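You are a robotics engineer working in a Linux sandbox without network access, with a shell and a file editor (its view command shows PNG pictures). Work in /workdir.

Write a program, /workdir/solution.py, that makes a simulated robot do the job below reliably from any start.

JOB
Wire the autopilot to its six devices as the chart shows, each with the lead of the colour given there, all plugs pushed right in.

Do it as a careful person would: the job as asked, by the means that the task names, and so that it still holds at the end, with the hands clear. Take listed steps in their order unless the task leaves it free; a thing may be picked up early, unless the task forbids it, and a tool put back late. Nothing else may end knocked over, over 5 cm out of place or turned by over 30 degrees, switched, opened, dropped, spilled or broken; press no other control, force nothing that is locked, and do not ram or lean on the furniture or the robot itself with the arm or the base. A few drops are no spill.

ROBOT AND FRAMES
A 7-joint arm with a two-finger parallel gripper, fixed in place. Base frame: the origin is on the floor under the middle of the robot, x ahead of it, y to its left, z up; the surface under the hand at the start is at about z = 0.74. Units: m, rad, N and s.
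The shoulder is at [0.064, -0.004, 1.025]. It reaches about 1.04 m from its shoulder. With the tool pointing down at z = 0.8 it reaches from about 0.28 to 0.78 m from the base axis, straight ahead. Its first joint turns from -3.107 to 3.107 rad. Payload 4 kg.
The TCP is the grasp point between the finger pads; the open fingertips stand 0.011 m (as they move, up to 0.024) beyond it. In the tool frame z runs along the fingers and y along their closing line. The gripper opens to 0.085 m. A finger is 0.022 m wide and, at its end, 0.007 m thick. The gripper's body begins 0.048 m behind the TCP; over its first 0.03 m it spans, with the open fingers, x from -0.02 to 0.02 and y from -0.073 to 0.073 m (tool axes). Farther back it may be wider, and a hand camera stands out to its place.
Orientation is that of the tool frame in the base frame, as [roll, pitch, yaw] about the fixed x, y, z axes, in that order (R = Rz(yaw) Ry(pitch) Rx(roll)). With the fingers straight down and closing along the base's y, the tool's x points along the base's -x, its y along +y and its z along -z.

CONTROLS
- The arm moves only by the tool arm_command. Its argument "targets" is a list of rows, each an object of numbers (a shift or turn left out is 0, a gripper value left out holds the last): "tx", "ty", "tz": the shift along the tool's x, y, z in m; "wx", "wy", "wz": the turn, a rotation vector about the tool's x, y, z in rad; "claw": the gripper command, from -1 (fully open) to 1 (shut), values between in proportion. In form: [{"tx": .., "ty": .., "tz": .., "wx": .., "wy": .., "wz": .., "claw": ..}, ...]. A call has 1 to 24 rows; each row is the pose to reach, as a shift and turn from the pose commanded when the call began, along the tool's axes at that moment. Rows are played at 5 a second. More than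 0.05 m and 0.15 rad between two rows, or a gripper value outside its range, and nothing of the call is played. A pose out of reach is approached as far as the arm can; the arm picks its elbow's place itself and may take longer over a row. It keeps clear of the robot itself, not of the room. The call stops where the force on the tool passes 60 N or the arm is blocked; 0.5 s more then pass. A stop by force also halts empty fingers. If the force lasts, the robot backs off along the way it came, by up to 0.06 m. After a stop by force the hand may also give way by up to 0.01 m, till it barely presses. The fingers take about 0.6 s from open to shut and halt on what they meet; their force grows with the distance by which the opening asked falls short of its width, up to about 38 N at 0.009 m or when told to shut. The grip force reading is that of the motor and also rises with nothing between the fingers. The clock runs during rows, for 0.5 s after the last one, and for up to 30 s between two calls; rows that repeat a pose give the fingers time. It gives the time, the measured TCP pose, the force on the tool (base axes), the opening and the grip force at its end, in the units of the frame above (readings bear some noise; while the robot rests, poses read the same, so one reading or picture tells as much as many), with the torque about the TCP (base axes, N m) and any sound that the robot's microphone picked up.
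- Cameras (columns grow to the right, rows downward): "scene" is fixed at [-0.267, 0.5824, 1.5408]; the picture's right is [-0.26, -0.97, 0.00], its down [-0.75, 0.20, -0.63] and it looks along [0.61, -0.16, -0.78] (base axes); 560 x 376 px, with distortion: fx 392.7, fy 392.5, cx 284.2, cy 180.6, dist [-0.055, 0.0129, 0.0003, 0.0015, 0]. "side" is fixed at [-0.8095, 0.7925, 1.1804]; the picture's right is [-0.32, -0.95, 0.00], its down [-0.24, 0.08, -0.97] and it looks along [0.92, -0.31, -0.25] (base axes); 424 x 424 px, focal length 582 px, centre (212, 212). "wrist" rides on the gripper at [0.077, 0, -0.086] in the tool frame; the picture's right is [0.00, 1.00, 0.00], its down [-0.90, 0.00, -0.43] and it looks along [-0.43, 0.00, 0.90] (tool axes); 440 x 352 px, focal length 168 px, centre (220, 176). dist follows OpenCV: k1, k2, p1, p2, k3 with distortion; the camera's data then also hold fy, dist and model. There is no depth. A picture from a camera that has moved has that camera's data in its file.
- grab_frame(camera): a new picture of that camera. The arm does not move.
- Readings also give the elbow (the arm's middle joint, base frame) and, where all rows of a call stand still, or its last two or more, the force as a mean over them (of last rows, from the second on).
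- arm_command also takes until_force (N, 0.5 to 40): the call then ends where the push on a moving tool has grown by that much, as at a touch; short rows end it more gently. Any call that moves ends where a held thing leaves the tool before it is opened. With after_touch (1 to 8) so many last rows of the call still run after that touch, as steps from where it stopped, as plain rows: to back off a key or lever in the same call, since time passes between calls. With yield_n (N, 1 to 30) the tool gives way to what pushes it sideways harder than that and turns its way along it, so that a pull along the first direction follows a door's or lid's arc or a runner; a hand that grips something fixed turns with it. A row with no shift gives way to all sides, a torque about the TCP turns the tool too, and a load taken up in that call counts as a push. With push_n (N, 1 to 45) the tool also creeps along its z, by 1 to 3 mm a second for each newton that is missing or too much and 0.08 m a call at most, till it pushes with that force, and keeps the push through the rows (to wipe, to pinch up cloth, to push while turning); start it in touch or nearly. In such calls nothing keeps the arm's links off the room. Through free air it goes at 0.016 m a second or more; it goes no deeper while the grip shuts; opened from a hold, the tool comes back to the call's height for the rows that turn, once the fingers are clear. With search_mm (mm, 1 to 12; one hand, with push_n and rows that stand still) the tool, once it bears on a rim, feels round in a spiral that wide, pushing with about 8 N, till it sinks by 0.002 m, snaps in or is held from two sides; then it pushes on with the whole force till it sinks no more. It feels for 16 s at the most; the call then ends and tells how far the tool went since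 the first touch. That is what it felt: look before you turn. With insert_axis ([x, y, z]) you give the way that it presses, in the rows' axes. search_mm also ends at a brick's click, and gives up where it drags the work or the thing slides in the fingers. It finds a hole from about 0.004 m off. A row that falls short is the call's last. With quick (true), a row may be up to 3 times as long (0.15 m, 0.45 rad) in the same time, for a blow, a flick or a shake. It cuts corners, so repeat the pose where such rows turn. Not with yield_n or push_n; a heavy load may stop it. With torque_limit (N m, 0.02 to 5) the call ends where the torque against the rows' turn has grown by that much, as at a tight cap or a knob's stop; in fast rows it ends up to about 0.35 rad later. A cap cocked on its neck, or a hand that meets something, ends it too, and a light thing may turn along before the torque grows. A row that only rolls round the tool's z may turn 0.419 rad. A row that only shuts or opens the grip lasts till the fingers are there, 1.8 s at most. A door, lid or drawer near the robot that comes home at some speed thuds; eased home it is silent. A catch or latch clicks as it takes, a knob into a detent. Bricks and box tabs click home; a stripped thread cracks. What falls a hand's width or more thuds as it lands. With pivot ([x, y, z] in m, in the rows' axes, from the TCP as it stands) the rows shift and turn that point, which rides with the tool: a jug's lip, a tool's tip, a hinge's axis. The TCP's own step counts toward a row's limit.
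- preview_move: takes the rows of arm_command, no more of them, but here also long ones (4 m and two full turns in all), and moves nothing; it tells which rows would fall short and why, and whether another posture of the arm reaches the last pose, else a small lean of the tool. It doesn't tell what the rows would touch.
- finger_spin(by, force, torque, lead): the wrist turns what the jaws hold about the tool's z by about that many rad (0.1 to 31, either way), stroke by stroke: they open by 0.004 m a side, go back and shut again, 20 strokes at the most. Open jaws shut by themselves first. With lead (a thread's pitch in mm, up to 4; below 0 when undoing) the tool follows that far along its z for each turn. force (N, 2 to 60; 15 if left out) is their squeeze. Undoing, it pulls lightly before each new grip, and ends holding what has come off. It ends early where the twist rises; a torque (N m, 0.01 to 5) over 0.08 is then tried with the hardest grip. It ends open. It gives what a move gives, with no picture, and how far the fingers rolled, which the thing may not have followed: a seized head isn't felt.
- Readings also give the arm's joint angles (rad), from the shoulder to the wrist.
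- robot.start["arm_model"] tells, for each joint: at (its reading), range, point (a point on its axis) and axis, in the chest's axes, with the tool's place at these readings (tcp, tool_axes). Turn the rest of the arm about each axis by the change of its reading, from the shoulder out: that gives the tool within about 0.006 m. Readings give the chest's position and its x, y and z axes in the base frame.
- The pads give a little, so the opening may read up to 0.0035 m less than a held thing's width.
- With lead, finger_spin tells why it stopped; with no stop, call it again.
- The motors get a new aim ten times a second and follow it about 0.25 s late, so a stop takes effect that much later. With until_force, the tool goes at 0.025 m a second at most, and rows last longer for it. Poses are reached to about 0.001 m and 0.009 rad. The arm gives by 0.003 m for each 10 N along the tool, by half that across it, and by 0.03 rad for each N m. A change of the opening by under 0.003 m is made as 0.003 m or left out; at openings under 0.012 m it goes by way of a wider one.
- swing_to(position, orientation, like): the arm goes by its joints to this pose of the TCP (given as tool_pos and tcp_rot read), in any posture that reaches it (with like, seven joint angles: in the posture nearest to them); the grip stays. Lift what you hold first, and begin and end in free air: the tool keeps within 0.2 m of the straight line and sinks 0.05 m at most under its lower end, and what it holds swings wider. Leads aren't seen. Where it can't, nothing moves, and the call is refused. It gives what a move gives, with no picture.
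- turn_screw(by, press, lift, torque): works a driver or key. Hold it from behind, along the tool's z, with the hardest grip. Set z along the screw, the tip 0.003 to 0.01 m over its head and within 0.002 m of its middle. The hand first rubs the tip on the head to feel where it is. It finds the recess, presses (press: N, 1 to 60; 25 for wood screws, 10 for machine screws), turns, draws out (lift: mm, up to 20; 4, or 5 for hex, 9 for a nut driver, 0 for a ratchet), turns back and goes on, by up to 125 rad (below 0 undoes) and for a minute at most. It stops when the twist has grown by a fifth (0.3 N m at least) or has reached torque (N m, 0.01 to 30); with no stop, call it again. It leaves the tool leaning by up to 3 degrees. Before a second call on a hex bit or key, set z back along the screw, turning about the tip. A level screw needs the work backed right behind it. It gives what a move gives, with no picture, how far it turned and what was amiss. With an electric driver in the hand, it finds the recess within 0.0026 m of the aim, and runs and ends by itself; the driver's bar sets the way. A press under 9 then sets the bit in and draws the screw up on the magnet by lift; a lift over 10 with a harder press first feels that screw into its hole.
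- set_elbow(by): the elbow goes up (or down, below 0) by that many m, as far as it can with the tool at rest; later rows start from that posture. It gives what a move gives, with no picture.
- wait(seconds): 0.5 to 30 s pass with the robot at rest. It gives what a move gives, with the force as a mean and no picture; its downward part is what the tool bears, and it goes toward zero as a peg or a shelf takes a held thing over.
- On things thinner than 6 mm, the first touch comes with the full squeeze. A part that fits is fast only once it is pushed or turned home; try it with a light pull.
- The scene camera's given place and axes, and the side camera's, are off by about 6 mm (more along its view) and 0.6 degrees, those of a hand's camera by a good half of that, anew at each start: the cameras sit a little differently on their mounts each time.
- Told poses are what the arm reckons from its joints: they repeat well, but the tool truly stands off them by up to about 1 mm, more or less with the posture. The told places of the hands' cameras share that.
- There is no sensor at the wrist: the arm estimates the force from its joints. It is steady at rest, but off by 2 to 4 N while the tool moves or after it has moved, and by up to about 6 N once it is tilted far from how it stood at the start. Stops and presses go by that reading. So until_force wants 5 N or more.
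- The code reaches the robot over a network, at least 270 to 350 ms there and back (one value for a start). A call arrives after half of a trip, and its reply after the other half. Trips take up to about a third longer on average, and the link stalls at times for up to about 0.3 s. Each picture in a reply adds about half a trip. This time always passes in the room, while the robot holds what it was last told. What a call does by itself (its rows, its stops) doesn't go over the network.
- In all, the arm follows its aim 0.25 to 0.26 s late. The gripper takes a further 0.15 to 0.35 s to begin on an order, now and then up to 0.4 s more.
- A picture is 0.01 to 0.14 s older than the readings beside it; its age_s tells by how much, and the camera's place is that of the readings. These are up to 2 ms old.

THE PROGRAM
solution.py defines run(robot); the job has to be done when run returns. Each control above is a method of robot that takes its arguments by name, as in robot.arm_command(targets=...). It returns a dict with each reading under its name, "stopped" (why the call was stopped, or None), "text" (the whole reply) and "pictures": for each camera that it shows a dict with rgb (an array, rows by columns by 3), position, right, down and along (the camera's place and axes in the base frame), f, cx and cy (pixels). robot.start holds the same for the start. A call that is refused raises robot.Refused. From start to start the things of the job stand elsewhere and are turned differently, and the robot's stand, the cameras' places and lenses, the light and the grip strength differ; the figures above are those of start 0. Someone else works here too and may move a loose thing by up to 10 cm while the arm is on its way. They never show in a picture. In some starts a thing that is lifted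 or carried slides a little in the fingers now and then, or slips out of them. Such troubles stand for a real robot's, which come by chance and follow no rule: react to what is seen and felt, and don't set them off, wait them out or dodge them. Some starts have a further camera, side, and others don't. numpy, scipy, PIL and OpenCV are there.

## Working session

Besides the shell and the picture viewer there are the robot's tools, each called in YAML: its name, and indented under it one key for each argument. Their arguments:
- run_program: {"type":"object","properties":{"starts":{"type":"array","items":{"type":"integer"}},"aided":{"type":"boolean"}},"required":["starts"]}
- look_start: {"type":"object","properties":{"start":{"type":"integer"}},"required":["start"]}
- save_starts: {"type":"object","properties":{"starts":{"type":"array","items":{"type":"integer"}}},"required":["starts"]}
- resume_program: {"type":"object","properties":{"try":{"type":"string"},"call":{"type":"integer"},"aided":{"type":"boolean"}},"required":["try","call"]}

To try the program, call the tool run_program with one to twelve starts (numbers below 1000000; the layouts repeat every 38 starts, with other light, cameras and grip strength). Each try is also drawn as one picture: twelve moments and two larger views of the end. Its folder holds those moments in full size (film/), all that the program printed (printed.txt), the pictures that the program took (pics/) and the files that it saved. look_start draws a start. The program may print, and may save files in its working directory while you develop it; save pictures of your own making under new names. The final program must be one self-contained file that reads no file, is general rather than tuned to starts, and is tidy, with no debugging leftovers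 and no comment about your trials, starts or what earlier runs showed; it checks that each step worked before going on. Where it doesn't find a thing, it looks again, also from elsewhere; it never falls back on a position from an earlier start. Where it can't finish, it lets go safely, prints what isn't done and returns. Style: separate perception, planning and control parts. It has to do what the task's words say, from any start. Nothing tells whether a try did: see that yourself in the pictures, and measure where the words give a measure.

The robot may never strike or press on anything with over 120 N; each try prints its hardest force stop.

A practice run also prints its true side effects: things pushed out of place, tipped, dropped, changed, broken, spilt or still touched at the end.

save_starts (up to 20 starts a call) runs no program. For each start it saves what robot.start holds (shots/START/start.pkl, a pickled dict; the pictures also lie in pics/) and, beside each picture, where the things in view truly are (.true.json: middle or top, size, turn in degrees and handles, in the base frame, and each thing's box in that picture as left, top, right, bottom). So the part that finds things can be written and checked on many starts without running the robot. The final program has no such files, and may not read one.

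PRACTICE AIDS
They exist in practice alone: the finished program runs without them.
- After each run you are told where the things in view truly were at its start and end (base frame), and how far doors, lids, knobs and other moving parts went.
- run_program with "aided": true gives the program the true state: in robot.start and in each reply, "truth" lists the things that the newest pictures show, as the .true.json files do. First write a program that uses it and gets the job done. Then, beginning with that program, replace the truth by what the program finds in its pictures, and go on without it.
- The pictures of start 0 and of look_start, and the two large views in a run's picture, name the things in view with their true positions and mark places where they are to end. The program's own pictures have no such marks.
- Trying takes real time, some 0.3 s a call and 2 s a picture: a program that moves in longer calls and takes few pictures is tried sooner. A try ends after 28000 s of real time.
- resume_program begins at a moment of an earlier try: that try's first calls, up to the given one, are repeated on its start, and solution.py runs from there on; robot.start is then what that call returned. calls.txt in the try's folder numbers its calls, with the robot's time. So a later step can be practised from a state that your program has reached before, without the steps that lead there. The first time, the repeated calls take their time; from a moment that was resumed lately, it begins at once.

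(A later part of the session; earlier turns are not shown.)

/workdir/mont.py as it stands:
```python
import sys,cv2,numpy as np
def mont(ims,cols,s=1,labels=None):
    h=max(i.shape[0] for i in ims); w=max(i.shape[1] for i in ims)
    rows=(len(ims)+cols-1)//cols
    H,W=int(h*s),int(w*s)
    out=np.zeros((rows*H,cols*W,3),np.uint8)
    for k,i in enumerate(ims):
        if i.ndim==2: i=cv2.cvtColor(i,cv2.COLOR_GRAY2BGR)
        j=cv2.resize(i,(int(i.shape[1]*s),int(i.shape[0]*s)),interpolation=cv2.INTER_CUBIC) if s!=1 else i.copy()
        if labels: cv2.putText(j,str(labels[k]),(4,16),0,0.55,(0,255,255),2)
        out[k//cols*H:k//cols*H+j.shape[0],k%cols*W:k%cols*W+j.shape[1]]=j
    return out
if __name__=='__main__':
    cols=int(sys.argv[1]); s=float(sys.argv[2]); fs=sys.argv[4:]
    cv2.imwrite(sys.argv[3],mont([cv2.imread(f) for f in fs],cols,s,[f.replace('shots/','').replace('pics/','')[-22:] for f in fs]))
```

run_program:
  starts: [0,3,5,22,17,34]
  aided: true

```text
start 0: the program ran to its end; ended at 53 s after 37 calls; force stops 0; side effects: none; picture: runs/007_start0/film.png
truly, at the start (base frame, m): blue lead middle [0.16, 0.445, 0.744]; blue plug middle [0.201, 0.554, 0.746], turned -9.0 degrees; blue plug middle [0.159, 0.559, 0.746], turned -9.0 degrees; yellow lead middle [0.244, 0.422, 0.743]; yellow plug middle [0.359, 0.419, 0.746], turned -79.0 degrees; yellow plug middle [0.353, 0.46, 0.746], turned -81.0 degrees; white lead middle [-0.003, 0.528, 0.742]; white plug middle [0.103, 0.574, 0.746], turned -56.0 degrees; white plug middle [0.079, 0.609, 0.746], turned -56.0 degrees; green lead middle [0.42, 0.144, 0.744]; green plug middle [0.488, 0.237, 0.746], turned -42.0 degrees; green plug middle [0.497, 0.221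, 0.746], turned -40.0 degrees; orange lead middle [0.209, 0.389, 0.744]; orange plug middle [0.233, 0.499, 0.747], turned -26.0 degrees; orange plug middle [0.277, 0.487, 0.747], turned -23.0 degrees; red lead middle [0.387, 0.193, 0.742]
truly, at the end (base frame, m): blue lead middle [0.16, 0.445, 0.744]; blue plug middle [0.201, 0.554, 0.746], turned -9.0 degrees; blue plug middle [0.159, 0.559, 0.746], turned -9.0 degrees; yellow lead middle [0.244, 0.422, 0.743]; yellow plug middle [0.359, 0.419, 0.746], turned -79.0 degrees; yellow plug middle [0.353, 0.46, 0.746], turned -81.0 degrees; white lead middle [-0.003, 0.528, 0.742]; white plug middle [0.103, 0.574, 0.746], turned -56.0 degrees; white plug middle [0.079, 0.609, 0.746], turned -56.0 degrees; green lead middle [0.42, 0.144, 0.744]; green plug middle [0.488, 0.237, 0.746], turned -42.0 degrees; green plug middle [0.497, 0.221, 0.746], turned -40.0 degrees; orange lead middle [0.209, 0.389, 0.744]; orange plug middle [0.233, 0.499, 0.747], turned -26.0 degrees; orange plug middle [0.277, 0.487, 0.747], turned -23.0 degrees; red lead middle [0.387, 0.193, 0.742]
.06, 0.08, 0.35, 0) 28.3 None [-0.3272  0.3528 -0.4   ] [-2.5182  4.5718  2.8123] [0.15, 0.714, -0.606, 1.897, 0.867, 0.4, 2.601] [0.3309, 0.0339, 1.345] psi -0.19 [' [6.283, -0.698]']
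(0.2, -0.13, 0.18, 0.15, 0) 30.7 None [-0.2697  0.2114 -0.6   ] [ 1.745  -3.9285 -0.9712] [-0.017, 0.55, -0.906, 1.817, 0.564, 0.878, 2.808] [0.276, -0.0119, 1.3859] psi -0.17 [' [6.283, -0.698]']
(0, -0.12, 0.1, 0.15, 0) 33.4 None [-0.347   0.0882 -0.1   ] [-2.5303  0.2801  0.0335] [0.625, 0.672, -0.684, 1.848, 0.728, 0.73, 2.218] [0.274, 0.1461, 1.357] psi 0.26 [' [6.283, -1.222]']
(0, -0.12, 0.1, 0.15, 0.3) 35.8 None [ 0.353  -0.0118  0.1   ] [-0.7228 -1.3991  1.0319] [0.529, 0.707, -0.792, 1.854, 0.775, 0.74, 2.503] [0.2968, 0.13, 1.348] psi -0.04 [' [6.283, -0.873]']
(0, -0.12, 0.1, 0.15, 0.6) 37.5 None [0.053  0.1882 0.4   ] [0.277  1.5502 1.5079] [0.438, 0.763, -0.906, 1.841, 0.81, 0.778, 2.801] [0.3229, 0.1152, 1.333] psi -0.34 [' [6.283, -0.524]']
(0, -0.12, 0.1, 0.15, 0.9) 39.1 None [0.053  0.3882 0.4   ] [ 0.0717 -0.5816  0.1813] [0.333, 0.885, -1.107, 1.815, 0.937, 0.909, 3.019] [0.3668, 0.0971, 1.2961] psi -0.64 [' [6.283, -0.175]']
(0, -0.12, 0.1, 0.15, 1.2) 41.5 None [-0.047  -0.1118 -0.4   ] [ 4.7302  1.6696 -5.792 ] [0.267, 1.429, -1.763, 1.782, 1.403, 1.573, 3.056] [0.464, 0.0972, 1.0901] psi -0.94 ['of: [6.283, 0.0]']
(0, -0.12, 0.1, 0.15, 0.6) 43.6 None [-0.147  -0.2118 -0.2   ] [ 3.6584 -2.2571 -0.9712] [0.284, 1.36, -1.7, 1.841, 1.438, 1.525, 2.388] [0.457, 0.103, 1.1191] psi -0.34 [' [6.283, -0.698]']
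(0, -0.12, 0.1, 0.15, 0) 45.6 None [-0.547  -0.1118 -0.2   ] [ 2.5718 -3.09    2.2082] [0.339, 1.295, -1.63, 1.847, 1.44, 1.525, 1.742] [0.4439, 0.1222, 1.1461] psi 0.26 [' [6.283, -1.222]']
(0, -0.12, 0.1, 0.15, -0.3) 47.3 None [ 0.053   0.2882 -0.3   ] [ 1.8525 -4.681   0.1799] [0.372, 1.265, -1.592, 1.826, 1.424, 1.534, 1.436] [0.436, 0.1341, 1.1582] psi 0.56 [' [6.283, -1.571]']
(0, -0.12, 0.1, 0.15, -0.6) 48.9 None [-0.147   0.2882  0.3   ] [ 2.5107 -4.6016  2.5118] [0.407, 1.239, -1.552, 1.791, 1.393, 1.545, 1.15] [0.4279, 0.1462, 1.1681] psi 0.86 [': [6.109, -1.92]']
(0, -0.12, 0.1, 0.15, -0.9) 50.5 None [-0.047  -0.2118  0.2   ] [ 3.5329 -0.371   4.6215] [0.433, 1.218, -1.513, 1.749, 1.351, 1.55, 0.88] [0.4211, 0.154, 1.1759] psi 1.16 [': [5.76, -2.094]']
(0, -0.12, 0.1, 0.15, -1.2) 52.7 None [-0.647  -0.0118  0.2   ] [ 5.0767 -2.1923 -1.0796] [0.459, 1.201, -1.475, 1.702, 1.304, 1.555, 0.609] [0.415, 0.1631, 1.1831] psi 1.46 [' [5.585, -2.443]']

start 3: the program ran to its end; ended at 51 s after 37 calls; force stops 0; side effects: none; picture: runs/007_start3/film.png
truly, at the start (base frame, m): blue lead middle [0.314, 0.317, 0.742]; blue plug middle [0.406, 0.387, 0.746], turned -42.0 degrees; blue plug middle [0.374, 0.415, 0.746], turned -42.0 degrees; yellow lead middle [0.513, 0.245, 0.742]; yellow plug middle [0.611, 0.305, 0.746], turned -48.0 degrees; yellow plug middle [0.583, 0.337, 0.746], turned -48.0 degrees; white lead middle [0.213, 0.444, 0.742]; white plug middle [0.324, 0.478, 0.746], turned -63.0 degrees; white plug middle [0.305, 0.515, 0.746], turned -63.0 degrees; green lead middle [0.593, 0.059, 0.742]; green plug middle [0.693, 0.115, 0.746], turned -72.0 degrees; green plug middle [0.706, 0.075, 0.746], turned -72.0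 degrees; orange lead middle [0.44, 0.262, 0.742]; orange plug middle [0.476, 0.372, 0.746], turned -28.0 degrees; orange plug middle [0.513, 0.352, 0.746], turned -28.0 degrees; red lead middle [0.555, 0.161, 0.742]
truly, at the end (base frame, m): blue lead middle [0.314, 0.317, 0.742]; blue plug middle [0.406, 0.387, 0.746], turned -42.0 degrees; blue plug middle [0.374, 0.415, 0.746], turned -42.0 degrees; yellow lead middle [0.513, 0.245, 0.742]; yellow plug middle [0.611, 0.305, 0.746], turned -48.0 degrees; yellow plug middle [0.583, 0.337, 0.746], turned -48.0 degrees; white lead middle [0.213, 0.444, 0.742]; white plug middle [0.324, 0.478, 0.746], turned -63.0 degrees; white plug middle [0.305, 0.515, 0.746], turned -63.0 degrees; green lead middle [0.593, 0.059, 0.742]; green plug middle [0.693, 0.115, 0.746], turned -72.0 degrees; green plug middle [0.706, 0.075, 0.746], turned -72.0 degrees; orange lead middle [0.44, 0.262, 0.742]; orange plug middle [0.476, 0.372, 0.746], turned -28.0 degrees; orange plug middle [0.513, 0.352, 0.746], turned -28.0 degrees; red lead middle [0.555, 0.161, 0.742]
 2.716] [0.4531, -0.146, 1.0639] psi -0.57 [': [5.76, -0.349]']
(0.2, -0.13, 0.18, 0.15, 0) 30.3 None [-33.7836  32.402   16.    ] [ -59.1504   28.7742 -164.128 ] [-0.286, 1.264, -1.765, 1.309, 1.375, 1.758, 2.723] [0.439, -0.1251, 1.1579] psi -0.61 [' [6.283, -0.349]']
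(0, -0.12, 0.1, 0.15, 0) 33.0 None [-11.0865  48.7464  11.1   ] [ -62.4901   32.5379 -166.0576] [0.012, 1.34, -1.653, 1.552, 1.424, 1.625, 2.218] [0.4681, -0.0071, 1.1269] psi -0.27 [' [6.283, -0.698]']
(0, -0.12, 0.1, 0.15, 0.3) 35.1 None [-10.4865  48.4464  11.1   ] [ -58.5738   30.7969 -170.6112] [-0.012, 1.368, -1.689, 1.546, 1.421, 1.625, 2.536] [0.471, -0.017, 1.1149] psi -0.57 [' [6.283, -0.524]']
(0, -0.12, 0.1, 0.15, 0.6) 36.7 None [-10.4865  48.3464  11.1   ] [ -55.2229   31.3996 -168.0989] [-0.023, 1.4, -1.726, 1.522, 1.412, 1.642, 2.864] [0.4731, -0.0221, 1.1033] psi -0.87 [' [6.283, -0.175]']
(0, -0.12, 0.1, 0.15, 0.9) 38.3 None [-10.6865  47.8464  10.2   ] [ -61.5468   25.5978 -261.9851] [0.058, 1.623, -2.054, 1.503, 1.644, 1.957, 3.063] [0.4811, 0.0091, 1.008] psi -1.17 ['of: [6.109, 0.0]']
(0, -0.12, 0.1, 0.15, 1.2) 39.8 None [-10.5865  47.7464  10.5   ] [ -65.3528   16.2802 -561.8727] [0.058, 1.621, -2.053, 1.503, 1.644, 1.957, 3.061] [0.481, 0.01, 1.009] psi -1.47 ['of: [6.109, 0.0]']
(0, -0.12, 0.1, 0.15, 0.6) 41.8 None [-10.3865  47.2464  10.9   ] [ -63.7143   16.8861 -569.4163] [0.007, 1.435, -1.778, 1.555, 1.503, 1.724, 2.412] [0.4761, -0.0101, 1.0879] psi -0.87 [' [5.585, -0.524]']
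(0, -0.12, 0.1, 0.15, 0) 43.8 None [-10.5865  48.0464  10.9   ] [ -65.4873   16.4279 -567.0489] [0.049, 1.349, -1.658, 1.545, 1.463, 1.684, 1.794] [0.4689, 0.0081, 1.124] psi -0.27 [' [6.283, -1.222]']
(0, -0.12, 0.1, 0.15, -0.3) 45.4 None [-10.5865  47.3464  10.8   ] [ -67.7679   21.0858 -567.1834] [0.08, 1.333, -1.627, 1.51, 1.445, 1.707, 1.503] [0.4669, 0.0209, 1.13] psi 0.03 [' [6.283, -1.571]']
(0, -0.12, 0.1, 0.15, -0.6) 47.0 None [-10.9865  47.8464  10.6   ] [ -63.3762   25.3119 -570.2063] [0.11, 1.316, -1.59, 1.47, 1.419, 1.721, 1.216] [0.4641, 0.033, 1.137] psi 0.33 [' [5.934, -1.745]']
(0, -0.12, 0.1, 0.15, -0.9) 48.7 None [-9.9865 47.8464 11.    ] [ -66.7897   17.5897 -566.709 ] [0.141, 1.302, -1.553, 1.417, 1.391, 1.742, 0.946] [0.462, 0.045, 1.1421] psi 0.63 [' [5.585, -2.094]']
(0, -0.12, 0.1, 0.15, -1.2) 50.7 None [-10.5865  48.2464  10.7   ] [ -66.5659   19.5911 -565.6701] [0.168, 1.258, -1.464, 1.361, 1.307, 1.71, 0.696] [0.4549, 0.0551, 1.16] psi 0.93 [' [5.236, -2.269]']

start 5: the program ran to its end; ended at 52 s after 37 calls; force stops 0; side effects: none; picture: runs/007_start5/film.png
truly, at the start (base frame, m): blue lead middle [0.375, 0.19, 0.742]; blue plug middle [0.468, 0.124, 0.746], turned -115.0 degrees; blue plug middle [0.486, 0.162, 0.746], turned -115.0 degrees; yellow lead middle [0.374, -0.038, 0.742]; yellow plug middle [0.481, -0.081, 0.746], turned -101.0 degrees; yellow plug middle [0.489, -0.039, 0.746], turned -101.0 degrees; white lead middle [0.382, 0.351, 0.742]; white plug middle [0.473, 0.28, 0.746], turned -117.0 degrees; white plug middle [0.492, 0.317, 0.746], turned -117.0 degrees; green lead middle [0.383, -0.324, 0.742]; green plug middle [0.483, -0.268, 0.746], turned -71.0 degrees; green plug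 middle [0.496, -0.308, 0.746], turned -71.0 degrees; orange lead middle [0.43, 0.062, 0.742]; orange plug middle [0.543, 0.082, 0.746], turned -90.0 degrees; orange plug middle [0.543, 0.04, 0.746], turned -90.0 degrees; red lead middle [0.367, -0.124, 0.742]
truly, at the end (base frame, m): blue lead middle [0.375, 0.19, 0.742]; blue plug middle [0.468, 0.124, 0.746], turned -115.0 degrees; blue plug middle [0.486, 0.162, 0.746], turned -115.0 degrees; yellow lead middle [0.374, -0.038, 0.742]; yellow plug middle [0.481, -0.081, 0.746], turned -101.0 degrees; yellow plug middle [0.489, -0.039, 0.746], turned -101.0 degrees; white lead middle [0.382, 0.351, 0.742]; white plug middle [0.473, 0.28, 0.746], turned -117.0 degrees; white plug middle [0.492, 0.317, 0.746], turned -117.0 degrees; green lead middle [0.383, -0.324, 0.742]; green plug middle [0.483, -0.268, 0.746], turned -71.0 degrees; green plug middle [0.496, -0.308, 0.746], turned -71.0 degrees; orange lead middle [0.43, 0.062, 0.742]; orange plug middle [0.543, 0.082, 0.746], turned -90.0 degrees; orange plug middle [0.543, 0.04, 0.746], turned -90.0 degrees; red lead middle [0.367, -0.124, 0.742]
e [-0.2189 -0.4769 -0.7   ] [3.2697 3.1163 0.4297] [-0.319, 0.627, 0.401, 1.953, -1.0, 0.532, -1.625] [0.2942, -0.0831, 1.3641] psi -0.51 [' [1.571, -6.283]']
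(0.2, -0.13, 0.18, 0.15, 0) 30.3 None [-0.1551 -0.0877  0.    ] [ 0.5857  0.0202 -1.7085] [-0.026, 0.414, 0.744, 1.899, -0.499, 0.878, -2.086] [0.2331, -0.0119, 1.4081] psi -0.54 [' [1.571, -6.283]']
(0, -0.12, 0.1, 0.15, 0) 33.0 None [-0.5724  0.1837 -0.9   ] [ 0.5188  2.0185 -3.7091] [0.45, 0.459, 0.648, 2.187, -0.63, 0.513, -2.442] [0.2342, 0.077, 1.4001] psi -0.06 [' [1.222, -6.283]']
(0, -0.12, 0.1, 0.15, 0.3) 35.2 None [ 0.0276 -0.4163  0.2   ] [-3.0789  1.0459 -1.182 ] [0.326, 0.442, 0.531, 2.171, -0.597, 0.525, -2.145] [0.2349, 0.053, 1.4039] psi -0.36 [' [1.571, -6.283]']
(0, -0.12, 0.1, 0.15, 0.6) 36.8 None [-0.3724 -0.3163  0.    ] [-3.0498  1.4763  1.9672] [0.215, 0.44, 0.429, 2.147, -0.559, 0.553, -1.864] [0.2391, 0.0329, 1.4037] psi -0.66 [' [1.745, -6.283]']
(0, -0.12, 0.1, 0.15, 0.9) 38.5 None [-0.3724 -0.6163  0.    ] [-4.5221 -1.0841  1.6713] [0.124, 0.449, 0.342, 2.112, -0.506, 0.597, -1.602] [0.2439, 0.0172, 1.403] psi -0.96 [' [2.094, -6.283]']
(0, -0.12, 0.1, 0.15, 1.2) 40.6 None [ 0.1276 -0.2163  0.1   ] [-5.8935 -1.7016 -3.3251] [0.03, 0.461, 0.234, 2.068, -0.421, 0.639, -1.389] [0.249, -0.0, 1.4009] psi -1.26 [' [2.443, -5.934]']
(0, -0.12, 0.1, 0.15, 0.6) 42.7 None [ 0.0276 -0.1163 -0.2   ] [-1.2659 -0.9366  2.9649] [0.192, 0.438, 0.401, 2.147, -0.546, 0.546, -1.873] [0.2379, 0.0289, 1.405] psi -0.66 [' [1.745, -6.283]']
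(0, -0.12, 0.1, 0.15, 0) 44.7 None [-0.5724 -0.1163  0.1   ] [ 3.6233 -1.8673  3.7433] [0.435, 0.452, 0.63, 2.189, -0.623, 0.508, -2.436] [0.232, 0.0729, 1.4021] psi -0.06 [' [1.222, -6.283]']
(0, -0.12, 0.1, 0.15, -0.3) 46.3 None [ 0.0276  0.3837 -0.1   ] [ 0.3889 -0.1048  3.0785] [0.572, 0.487, 0.768, 2.185, -0.648, 0.529, -2.74] [0.2329, 0.103, 1.394] psi 0.24 [' [0.873, -6.283]']
(0, -0.12, 0.1, 0.15, -0.6) 48.0 None [-0.3724  0.3837 -0.4   ] [ 4.0715 -0.2135 -0.4491] [0.761, 0.586, 1.019, 2.173, -0.784, 0.634, -2.925] [0.2381, 0.1578, 1.3719] psi 0.54 [' [0.524, -6.283]']
(0, -0.12, 0.1, 0.15, -0.9) 49.6 None [-0.2724  0.4837 -0.2   ] [ 0.3809 -0.4453  3.1061] [0.923, 0.792, 1.326, 2.145, -0.963, 0.866, -3.056] [0.252, 0.236, 1.3158] psi 0.84 [' [0.175, -6.283]']
(0, -0.12, 0.1, 0.15, -1.2) 52.0 None [-0.1724  0.6837 -0.3   ] [1.2127 2.2383 1.7812] [0.922, 1.419, 1.927, 2.105, -1.264, 1.644, -3.058] [0.3229, 0.3241, 1.083] psi 1.14 ['f: [0.0, -6.283]']

start 22: the program ran to its end; ended at 48 s after 37 calls; force stops 0; side effects: none; picture: runs/007_start22/film.png
truly, at the start (base frame, m): blue lead middle [0.213, 0.505, 0.742]; blue plug middle [0.309, 0.568, 0.746], turned -46.0 degrees; blue plug middle [0.279, 0.599, 0.746], turned -46.0 degrees; yellow lead middle [0.367, 0.379, 0.742]; yellow plug middle [0.457, 0.452, 0.746], turned -38.0 degrees; yellow plug middle [0.424, 0.478, 0.746], turned -37.0 degrees; white lead middle [0.264, 0.624, 0.742]; white plug middle [0.363, 0.62, 0.746], turned -23.0 degrees; white plug middle [0.324, 0.636, 0.746], turned -23.0 degrees; green lead middle [0.589, 0.148, 0.742]; green plug middle [0.59, 0.263, 0.746], turned -11.0 degrees; green plug middle [0.631, 0.255, 0.746], turned -11.0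 degrees; orange lead middle [0.394, 0.425, 0.743]; orange plug middle [0.45, 0.526, 0.746], turned -40.0 degrees; orange plug middle [0.483, 0.499, 0.746], turned -40.0 degrees; red lead middle [0.457, 0.353, 0.742]
truly, at the end (base frame, m): blue lead middle [0.213, 0.505, 0.742]; blue plug middle [0.309, 0.568, 0.746], turned -46.0 degrees; blue plug middle [0.279, 0.599, 0.746], turned -46.0 degrees; yellow lead middle [0.367, 0.379, 0.742]; yellow plug middle [0.457, 0.452, 0.746], turned -38.0 degrees; yellow plug middle [0.424, 0.478, 0.746], turned -37.0 degrees; white lead middle [0.264, 0.624, 0.742]; white plug middle [0.363, 0.62, 0.746], turned -23.0 degrees; white plug middle [0.324, 0.636, 0.746], turned -23.0 degrees; green lead middle [0.589, 0.148, 0.742]; green plug middle [0.59, 0.263, 0.746], turned -11.0 degrees; green plug middle [0.631, 0.255, 0.746], turned -11.0 degrees; orange lead middle [0.394, 0.425, 0.743]; orange plug middle [0.45, 0.526, 0.746], turned -40.0 degrees; orange plug middle [0.483, 0.499, 0.746], turned -40.0 degrees; red lead middle [0.457, 0.353, 0.742]
-0.175]']
(0.2, -0.13, 0.18, 0.15, 0) 27.2 None [ -10.6193 -409.3739   67.1   ] [-202.0927  295.2368 -281.0154] [2.365, -1.079, 1.496, 1.332, 1.059, 1.95, 3.026] [0.3301, -0.2499, 1.2288] psi -0.21 ['of: [6.283, 0.0]']
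(0, -0.12, 0.1, 0.15, 0) 30.0 None [  10.7917 -389.5824   73.    ] [-203.5044  295.4146 -280.9811] [2.532, -1.065, 1.504, 1.848, 0.915, 1.637, 2.419] [0.3661, -0.1991, 1.234] psi 0.14 [' [6.283, -0.873]']
(0, -0.12, 0.1, 0.15, 0.3) 32.1 None [  11.7917 -389.6824   73.2   ] [-199.704   299.3471 -285.6296] [2.522, -1.148, 1.433, 1.826, 0.932, 1.702, 2.688] [0.377, -0.2121, 1.2031] psi -0.16 [' [6.283, -0.524]']
(0, -0.12, 0.1, 0.15, 0.6) 33.7 None [  11.3917 -389.8824   73.7   ] [-198.2689  296.6446 -287.2743] [2.525, -1.223, 1.368, 1.803, 0.946, 1.773, 2.957] [0.3872, -0.2191, 1.1741] psi -0.46 [' [6.283, -0.175]']
(0, -0.12, 0.1, 0.15, 0.9) 35.4 None [   9.5917 -388.6824   73.    ] [-201.6574  297.0231 -301.1466] [2.616, -1.464, 1.115, 1.772, 1.037, 2.047, 3.06] [0.4261, -0.2019, 1.075] psi -0.76 ['of: [6.283, 0.0]']
(0, -0.12, 0.1, 0.15, 1.2) 37.0 None [   8.4917 -388.4824   73.2   ] [-247.5166  265.4546 -589.9617] [2.618, -1.463, 1.117, 1.773, 1.037, 2.049, 3.063] [0.4259, -0.201, 1.0759] psi -1.06 ['of: [6.283, 0.0]']
(0, -0.12, 0.1, 0.15, 0.6) 39.0 None [   8.6917 -388.5824   73.3   ] [-244.2727  264.8275 -591.161 ] [2.546, -1.241, 1.326, 1.836, 0.983, 1.803, 2.588] [0.3941, -0.2141, 1.1669] psi -0.46 [' [6.283, -0.524]']
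(0, -0.12, 0.1, 0.15, 0) 41.0 None [   9.2917 -388.9824   72.4   ] [-244.4423  265.168  -591.122 ] [2.566, -1.091, 1.473, 1.859, 0.951, 1.688, 2.051] [0.377, -0.1921, 1.2251] psi 0.14 [' [5.934, -1.222]']
(0, -0.12, 0.1, 0.15, -0.3) 42.7 None [   9.1917 -389.1824   72.6   ] [-246.2754  264.1839 -594.8291] [2.595, -1.019, 1.559, 1.854, 0.923, 1.646, 1.785] [0.3688, -0.174, 1.251] psi 0.44 [' [5.585, -1.396]']
(0, -0.12, 0.1, 0.15, -0.6) 44.4 None [   8.8917 -388.5824   73.2   ] [-247.6384  261.4081 -590.0692] [2.637, -0.958, 1.649, 1.836, 0.888, 1.62, 1.532] [0.3639, -0.1537, 1.272] psi 0.74 [' [5.236, -1.745]']
(0, -0.12, 0.1, 0.15, -0.9) 46.0 None [   8.5917 -388.4824   72.7   ] [-242.2478  266.6887 -588.7932] [2.677, -0.911, 1.742, 1.808, 0.846, 1.599, 1.286] [0.3591, -0.1349, 1.2878] psi 1.04 [' [4.887, -2.094]']
(0, -0.12, 0.1, 0.15, -1.2) 48.1 None [   9.0917 -389.1824   73.2   ] [-241.9531  259.3991 -588.2412] [2.726, -0.869, 1.836, 1.778, 0.805, 1.588, 1.042] [0.356, -0.116, 1.3009] psi 1.34 [' [4.538, -2.269]']

start 17: the program ran to its end; ended at 54 s after 37 calls; force stops 0; side effects: none; picture: runs/007_start17/film.png
truly, at the start (base frame, m): blue lead middle [0.395, -0.315, 0.742]; blue plug middle [0.488, -0.382, 0.746], turned -117.0 degrees; blue plug middle [0.505, -0.344, 0.746], turned -121.0 degrees; yellow lead middle [0.322, -0.496, 0.742]; yellow plug middle [0.412, -0.567, 0.746], turned -118.0 degrees; yellow plug middle [0.432, -0.53, 0.746], turned -118.0 degrees; white lead middle [0.521, -0.264, 0.742]; white plug middle [0.615, -0.333, 0.746], turned -116.0 degrees; white plug middle [0.633, -0.295, 0.746], turned -116.0 degrees; green lead middle [0.072, -0.575, 0.743]; green plug middle [0.189, -0.58,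 0.746], turned -102.0 degrees; green plug middle [0.175, -0.62, 0.747], turned -103.0 degrees; orange lead middle [0.45, -0.365, 0.743]; orange plug middle [0.554, -0.425, 0.746], turned -131.0 degrees; orange plug middle [0.517, -0.451, 0.746], turned -123.0 degrees; red lead middle [0.187, -0.626, 0.742]
truly, at the end (base frame, m): blue lead middle [0.395, -0.315, 0.742]; blue plug middle [0.488, -0.382, 0.746], turned -117.0 degrees; blue plug middle [0.505, -0.344, 0.746], turned -121.0 degrees; yellow lead middle [0.322, -0.496, 0.742]; yellow plug middle [0.412, -0.567, 0.746], turned -118.0 degrees; yellow plug middle [0.432, -0.53, 0.746], turned -118.0 degrees; white lead middle [0.521, -0.264, 0.742]; white plug middle [0.615, -0.333, 0.746], turned -116.0 degrees; white plug middle [0.633, -0.295, 0.746], turned -116.0 degrees; green lead middle [0.072, -0.575, 0.743]; green plug middle [0.189, -0.58, 0.746], turned -102.0 degrees; green plug middle [0.175, -0.62, 0.747], turned -103.0 degrees; orange lead middle [0.45, -0.365, 0.743]; orange plug middle [0.554, -0.425, 0.746], turned -131.0 degrees; orange plug middle [0.517, -0.451, 0.746], turned -123.0 degrees; red lead middle [0.187, -0.626, 0.742]
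1 -0.1812  0.4   ] [ 0.1938 -4.5099 -2.1088] [-1.052, 0.953, 0.648, 1.316, -0.972, 0.902, -1.953] [0.225, -0.3032, 1.2661] psi -0.49 [' [1.222, -6.283]']
(0.2, -0.13, 0.18, 0.15, 0) 31.5 None [-0.5625  0.6957  0.8   ] [-1.0978  1.129  -0.5837] [-0.948, 0.799, 0.812, 1.278, -0.702, 1.211, -2.147] [0.2319, -0.2519, 1.315] psi -0.51 [' [1.047, -6.283]']
(0, -0.12, 0.1, 0.15, 0) 34.4 None [0.0988 0.6147 0.    ] [ 2.4764 -2.5468  0.1911] [-0.525, 0.784, 0.789, 1.637, -0.77, 0.892, -2.335] [0.3159, -0.157, 1.3201] psi -0.18 [' [0.873, -6.283]']
(0, -0.12, 0.1, 0.15, 0.3) 36.6 None [-0.3012 -0.4853  0.2   ] [ 1.3828 -0.7535  0.8923] [-0.604, 0.764, 0.698, 1.614, -0.73, 0.901, -2.053] [0.298, -0.173, 1.3251] psi -0.48 [' [1.222, -6.283]']
(0, -0.12, 0.1, 0.15, 0.6) 38.2 None [-0.0012 -0.2853  0.3   ] [1.1674 2.825  0.7419] [-0.675, 0.759, 0.614, 1.578, -0.679, 0.929, -1.787] [0.2839, -0.1881, 1.3269] psi -0.78 [' [1.571, -6.109]']
(0, -0.12, 0.1, 0.15, 0.9) 39.9 None [ 0.0988 -0.3853  0.5   ] [-1.8672  2.8274 -1.3961] [-0.74, 0.764, 0.538, 1.531, -0.621, 0.967, -1.532] [0.2719, -0.202, 1.326] psi -1.08 [': [1.745, -5.76]']
(0, -0.12, 0.1, 0.15, 1.2) 42.1 None [-0.6012 -0.0853  0.3   ] [-4.4411  1.3788 -1.692 ] [-0.794, 0.773, 0.464, 1.482, -0.559, 1.011, -1.286] [0.2631, -0.2152, 1.3242] psi -1.38 [' [2.094, -5.585]']
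(0, -0.12, 0.1, 0.15, 0.6) 44.2 None [-0.1012 -0.7853  0.3   ] [ 1.146  -2.2729 -1.1062] [-0.675, 0.761, 0.618, 1.58, -0.686, 0.929, -1.782] [0.2839, -0.1878, 1.3271] psi -0.78 [' [1.571, -6.109]']
(0, -0.12, 0.1, 0.15, 0) 46.3 None [-0.4012  0.0147  0.    ] [3.9904 3.0693 1.7414] [-0.52, 0.789, 0.799, 1.634, -0.771, 0.899, -2.335] [0.3179, -0.1559, 1.3179] psi -0.18 [' [0.873, -6.283]']
(0, -0.12, 0.1, 0.15, -0.3) 48.0 None [-0.3012  0.0147  0.1   ] [4.2787 0.4173 1.8891] [-0.447, 0.82, 0.894, 1.639, -0.806, 0.915, -2.625] [0.3369, -0.141, 1.3081] psi 0.12 [' [0.524, -6.283]']
(0, -0.12, 0.1, 0.15, -0.6) 49.7 None [-0.3012 -0.2853  0.2   ] [ 0.2678 -1.5518 -1.1077] [-0.38, 0.867, 0.99, 1.627, -0.834, 0.953, -2.93] [0.358, -0.1279, 1.293] psi 0.42 [' [0.349, -6.283]']
(0, -0.12, 0.1, 0.15, -0.9) 51.4 None [-0.6012 -0.1853  0.3   ] [0.0511 0.3995 2.5934] [-0.237, 1.14, 1.435, 1.602, -1.154, 1.283, -3.058] [0.432, -0.1011, 1.1951] psi 0.72 ['f: [0.0, -6.283]']
(0, -0.12, 0.1, 0.15, -1.2) 53.6 None [-0.1012 -0.2853 -0.2   ] [ -2.0866   0.0765 213.7433] [-0.25, 1.478, 1.88, 1.59, -1.482, 1.724, -3.06] [0.463, -0.117, 1.057] psi 1.02 ['f: [0.0, -6.109]']

start 34: the program ran to its end; ended at 54 s after 37 calls; force stops 0; side effects: none; picture: runs/007_start34/film.png
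truly, at the start (base frame, m): blue lead middle [0.051, 0.439, 0.742]; blue plug middle [0.152, 0.495, 0.746], turned -50.0 degrees; blue plug middle [0.125, 0.527, 0.746], turned -50.0 degrees; yellow lead middle [0.27, 0.385, 0.744]; yellow plug middle [0.379, 0.427, 0.746], turned -54.0 degrees; yellow plug middle [0.354, 0.461, 0.746], turned -54.0 degrees; white lead middle [0.057, 0.57, 0.742]; white plug middle [0.15, 0.638, 0.746], turned -43.0 degrees; white plug middle [0.12, 0.667, 0.746], turned -43.0 degrees; green lead middle [0.376, 0.252, 0.742]; green plug middle [0.471, 0.317, 0.746], turned -66.0 degrees; green plug middle [0.488, 0.278, 0.746], turned -66.0 degrees; orange lead middle [0.226, 0.414, 0.742]; orange plug middle [0.226, 0.529, 0.746], turned -10.0 degrees; orange plug middle [0.268, 0.521, 0.746], turned -10.0 degrees; red lead middle [0.232, 0.277, 0.742]
truly, at the end (base frame, m): blue lead middle [0.051, 0.439, 0.742]; blue plug middle [0.152, 0.495, 0.746], turned -50.0 degrees; blue plug middle [0.125, 0.527, 0.746], turned -50.0 degrees; yellow lead middle [0.27, 0.385, 0.744]; yellow plug middle [0.379, 0.427, 0.746], turned -54.0 degrees; yellow plug middle [0.354, 0.461, 0.746], turned -54.0 degrees; white lead middle [0.057, 0.57, 0.742]; white plug middle [0.15, 0.638, 0.746], turned -43.0 degrees; white plug middle [0.12, 0.667, 0.746], turned -43.0 degrees; green lead middle [0.376, 0.252, 0.742]; green plug middle [0.471, 0.317, 0.746], turned -66.0 degrees; green plug middle [0.488, 0.278, 0.746], turned -66.0 degrees; orange lead middle [0.226, 0.414, 0.742]; orange plug middle [0.226, 0.529, 0.746], turned -10.0 degrees; orange plug middle [0.268, 0.521, 0.746], turned -10.0 degrees; red lead middle [0.232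, 0.277, 0.742]
0.08, 0.35, 0) 29.1 None [ 0.3861 -0.4174  0.3   ] [ 2.49   -0.191  -2.6208] [0.297, 0.672, -0.515, 1.937, 0.813, 0.34, 2.594] [0.3097, 0.0699, 1.3558] psi -0.16 [' [6.283, -0.873]']
(0.2, -0.13, 0.18, 0.15, 0) 31.6 None [-0.4381  0.3025 -0.2   ] [ 2.6298 -3.0704 -0.2581] [0.105, 0.506, -0.846, 1.845, 0.508, 0.846, 2.817] [0.2599, 0.0141, 1.3951] psi -0.14 [' [6.283, -0.873]']
(0, -0.12, 0.1, 0.15, 0) 34.6 None [-0.2581 -0.0656 -0.1   ] [ 0.3856  0.4413 -2.0798] [0.761, 0.653, -0.63, 1.854, 0.688, 0.709, 2.206] [0.2472, 0.169, 1.3619] psi 0.3 [' [6.283, -1.222]']
(0, -0.12, 0.1, 0.15, 0.3) 36.8 None [ 0.4419 -0.2656 -0.8   ] [ 2.0658 -0.2756 -1.0793] [0.66, 0.686, -0.74, 1.861, 0.738, 0.712, 2.489] [0.2719, 0.1561, 1.3529] psi -0.0 [' [6.283, -0.873]']
(0, -0.12, 0.1, 0.15, 0.6) 38.4 None [ 0.3419 -0.3656 -0.4   ] [ 1.7996 -1.8002 -3.408 ] [0.578, 0.728, -0.836, 1.854, 0.764, 0.738, 2.787] [0.2951, 0.1439, 1.3419] psi -0.3 [' [6.283, -0.524]']
(0, -0.12, 0.1, 0.15, 0.9) 40.1 None [ 0.4419 -0.1656  0.    ] [ 2.6079 -3.1327 -3.7088] [0.443, 0.862, -1.079, 1.827, 0.927, 0.883, 2.981] [0.349, 0.1271, 1.3031] psi -0.6 [' [6.283, -0.349]']
(0, -0.12, 0.1, 0.15, 1.2) 42.4 None [-0.0581 -0.0656 -0.7   ] [-0.3295  4.9504 -2.4775] [0.346, 1.288, -1.602, 1.782, 1.295, 1.391, 3.065] [0.4432, 0.1251, 1.1479] psi -0.9 ['of: [6.283, 0.0]']
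(0, -0.12, 0.1, 0.15, 0.6) 44.5 None [-0.2581  0.0344 -0.5   ] [-2.0548 -0.3484 -0.2564] [0.374, 1.194, -1.517, 1.841, 1.319, 1.314, 2.396] [0.426, 0.1319, 1.1861] psi -0.3 [' [6.283, -0.698]']
(0, -0.12, 0.1, 0.15, 0) 46.6 None [ 0.1419  0.0344 -0.4   ] [-0.4871  0.9618 -4.1077] [0.443, 1.108, -1.421, 1.841, 1.302, 1.29, 1.758] [0.402, 0.1499, 1.218] psi 0.3 [' [6.283, -1.222]']
(0, -0.12, 0.1, 0.15, -0.3) 48.3 None [ 0.1419  0.3344 -0.3   ] [-1.5488  1.3946 -2.2564] [0.483, 1.079, -1.374, 1.819, 1.276, 1.297, 1.464] [0.3908, 0.1621, 1.229] psi 0.6 [' [6.283, -1.571]']
(0, -0.12, 0.1, 0.15, -0.6) 50.0 None [ 0.5419  0.0344 -0.3   ] [-1.1471  2.8012  2.7713] [0.525, 1.044, -1.312, 1.784, 1.225, 1.293, 1.197] [0.3768, 0.172, 1.2421] psi 0.9 [': [5.934, -1.92]']
(0, -0.12, 0.1, 0.15, -0.9) 51.7 None [0.8419 0.4344 0.2   ] [-0.3096  2.0165 -0.4142] [0.565, 1.026, -1.267, 1.738, 1.176, 1.312, 0.93] [0.3672, 0.1831, 1.2481] psi 1.2 [' [5.585, -2.269]']
(0, -0.12, 0.1, 0.15, -1.2) 53.8 None [ 0.5419  0.3344 -0.1   ] [1.5686 2.6236 0.734 ] [0.599, 1.011, -1.215, 1.691, 1.115, 1.319, 0.684] [0.3569, 0.191, 1.2531] psi 1.5 [' [5.236, -2.443]']
```

```bash
cd /workdir; head -14 runs/007_start3/printed.txt | cut -c1-220; python3 mont.py 4 1.1 v/a.png $(ls runs/007_start34/pics/*wrist.png | tail -12) $(ls runs/007_start{5,17}/pics/00[1-9]*wrist.png | head -8 | sed -n '1p;2p;4p;5p')
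```

```text
(0, -0.13, 0.3, 0.15, 0) 4.4 None [ 0.5514 -0.4568  0.5   ] [-2.5366  0.2149  2.5098] [-0.066, 0.543, -0.97, 1.398, 0.457, 1.283, 3.061] [0.2719, -0.022, 1.3877] psi -0.28 [' [6.283, -0.524]']
(0, -0.13, 0.21, 0.15, 0) 6.0 None [-0.4486 -0.4568  0.1   ] [-2.5366  0.2149  2.5098] [-0.101, 0.674, -1.035, 1.588, 0.642, 1.089, 2.901] [0.316, -0.0351, 1.3571] psi -0.28 [' [6.283, -0.524]']
(0, -0.05, 0.42, 0.4, 0) 8.7 None [-0.2521  0.0692  0.9   ] [-3.721  -1.0549  2.3505] [-0.04, 0.571, -1.138, 1.084, 0.565, 1.368, 3.046] [0.2821, -0.018, 1.3818] psi -0.24 [' [6.283, -0.175]']
(0, -0.13, 0.21, 0.15, 0) 11.3 None [-0.7486 -0.1568  0.2   ] [0.2753 0.294  0.8071] [-0.103, 0.668, -1.03, 1.592, 0.639, 1.082, 2.902] [0.3141, -0.0351, 1.358] psi -0.28 [' [6.283, -0.524]']
(-0.2, -0.13, 0.18, 0.15, 0) 13.7 None [ 0.0864 -0.0157  0.3   ] [ 0.3836 -2.5163  0.5067] [0.361, 0.642, -0.944, 1.698, 0.688, 0.988, 2.423] [0.2949, 0.0799, 1.365] psi 0.13 [' [6.283, -1.047]']
(-0.22, -0.06, 0.08, 0.35, 0) 15.9 None [-0.5857  0.2312 -0.    ] [ 3.039   1.7749 -1.0202] [0.578, 0.778, -0.654, 1.785, 1.07, 0.578, 2.066] [0.309, 0.154, 1.327] psi 0.15 [' [6.283, -1.047]']
(-0.1, -0.07, 0.09, 0.2, -0.5) 18.4 None [ 0.3912 -0.1168  0.    ] [ 1.7943 -0.4651 -2.9366] [0.403, 0.791, -0.651, 1.642, 0.805, 0.806, 2.032] [0.335, 0.1101, 1.324] psi 0.43 [' [6.283, -1.222]']
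(0, -0.05, 0.075, 0.35, 0) 20.8 None [ 0.2479 -0.6308  0.    ] [ 1.9307 -2.3278  2.606 ] [0.044, 0.88, -0.794, 1.703, 0.99, 0.579, 2.635] [0.3811, 0.0072, 1.2973] psi -0.24 [' [6.283, -0.524]']
(0, -0.04, 0.12, 0, 0) 23.0 None [-0.0901  0.2724  0.3   ] [-1.0875 -1.1636  2.7462] [0.209, 0.986, -0.85, 1.183, 0.719, 1.264, 2.934] [0.402, 0.0652, 1.261] psi -0.24 [' [6.283, -0.175]']
(0.1, -0.07, 0.09, 0.2, 0.5) 25.6 None [-17.5437  30.4421  10.6   ] [ -59.5939   29.7698 -163.7642] [-0.12, 1.47, -1.768, 1.335, 1.518, 1.651, 3.063] [0.473, -0.063, 1.0739] psi -0.91 ['of: [6.283, 0.0]']
(0.22, -0.06, 0.08, 0.35, 0) 28.1 None [-31.8427  15.0006  12.2   ] [ -60.4863   28.8638 -166.5358] [-0.326, 1.491, -1.747, 1.405, 1.665, 1.504, 2.716] [0.4531, -0.146, 1.0639] psi -0.57 [': [5.76, -0.349]']
(0.2, -0.13, 0.18, 0.15, 0) 30.3 None [-33.7836  32.402   16.    ] [ -59.1504   28.7742 -164.128 ] [-0.286, 1.264, -1.765, 1.309, 1.375, 1.758, 2.723] [0.439, -0.1251, 1.1579] psi -0.61 [' [6.283, -0.349]']
(0, -0.12, 0.1, 0.15, 0) 33.0 None [-11.0865  48.7464  11.1   ] [ -62.4901   32.5379 -166.0576] [0.012, 1.34, -1.653, 1.552, 1.424, 1.625, 2.218] [0.4681, -0.0071, 1.1269] psi -0.27 [' [6.283, -0.698]']
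(0, -0.12, 0.1, 0.15, 0.3) 35.1 None [-10.4865  48.4464  11.1   ] [ -58.5738   30.7969 -170.6112] [-0.012, 1.368, -1.689, 1.546, 1.421, 1.625, 2.536] [0.471, -0.017, 1.1149] psi -0.57 [' [6.283, -0.524]']
```

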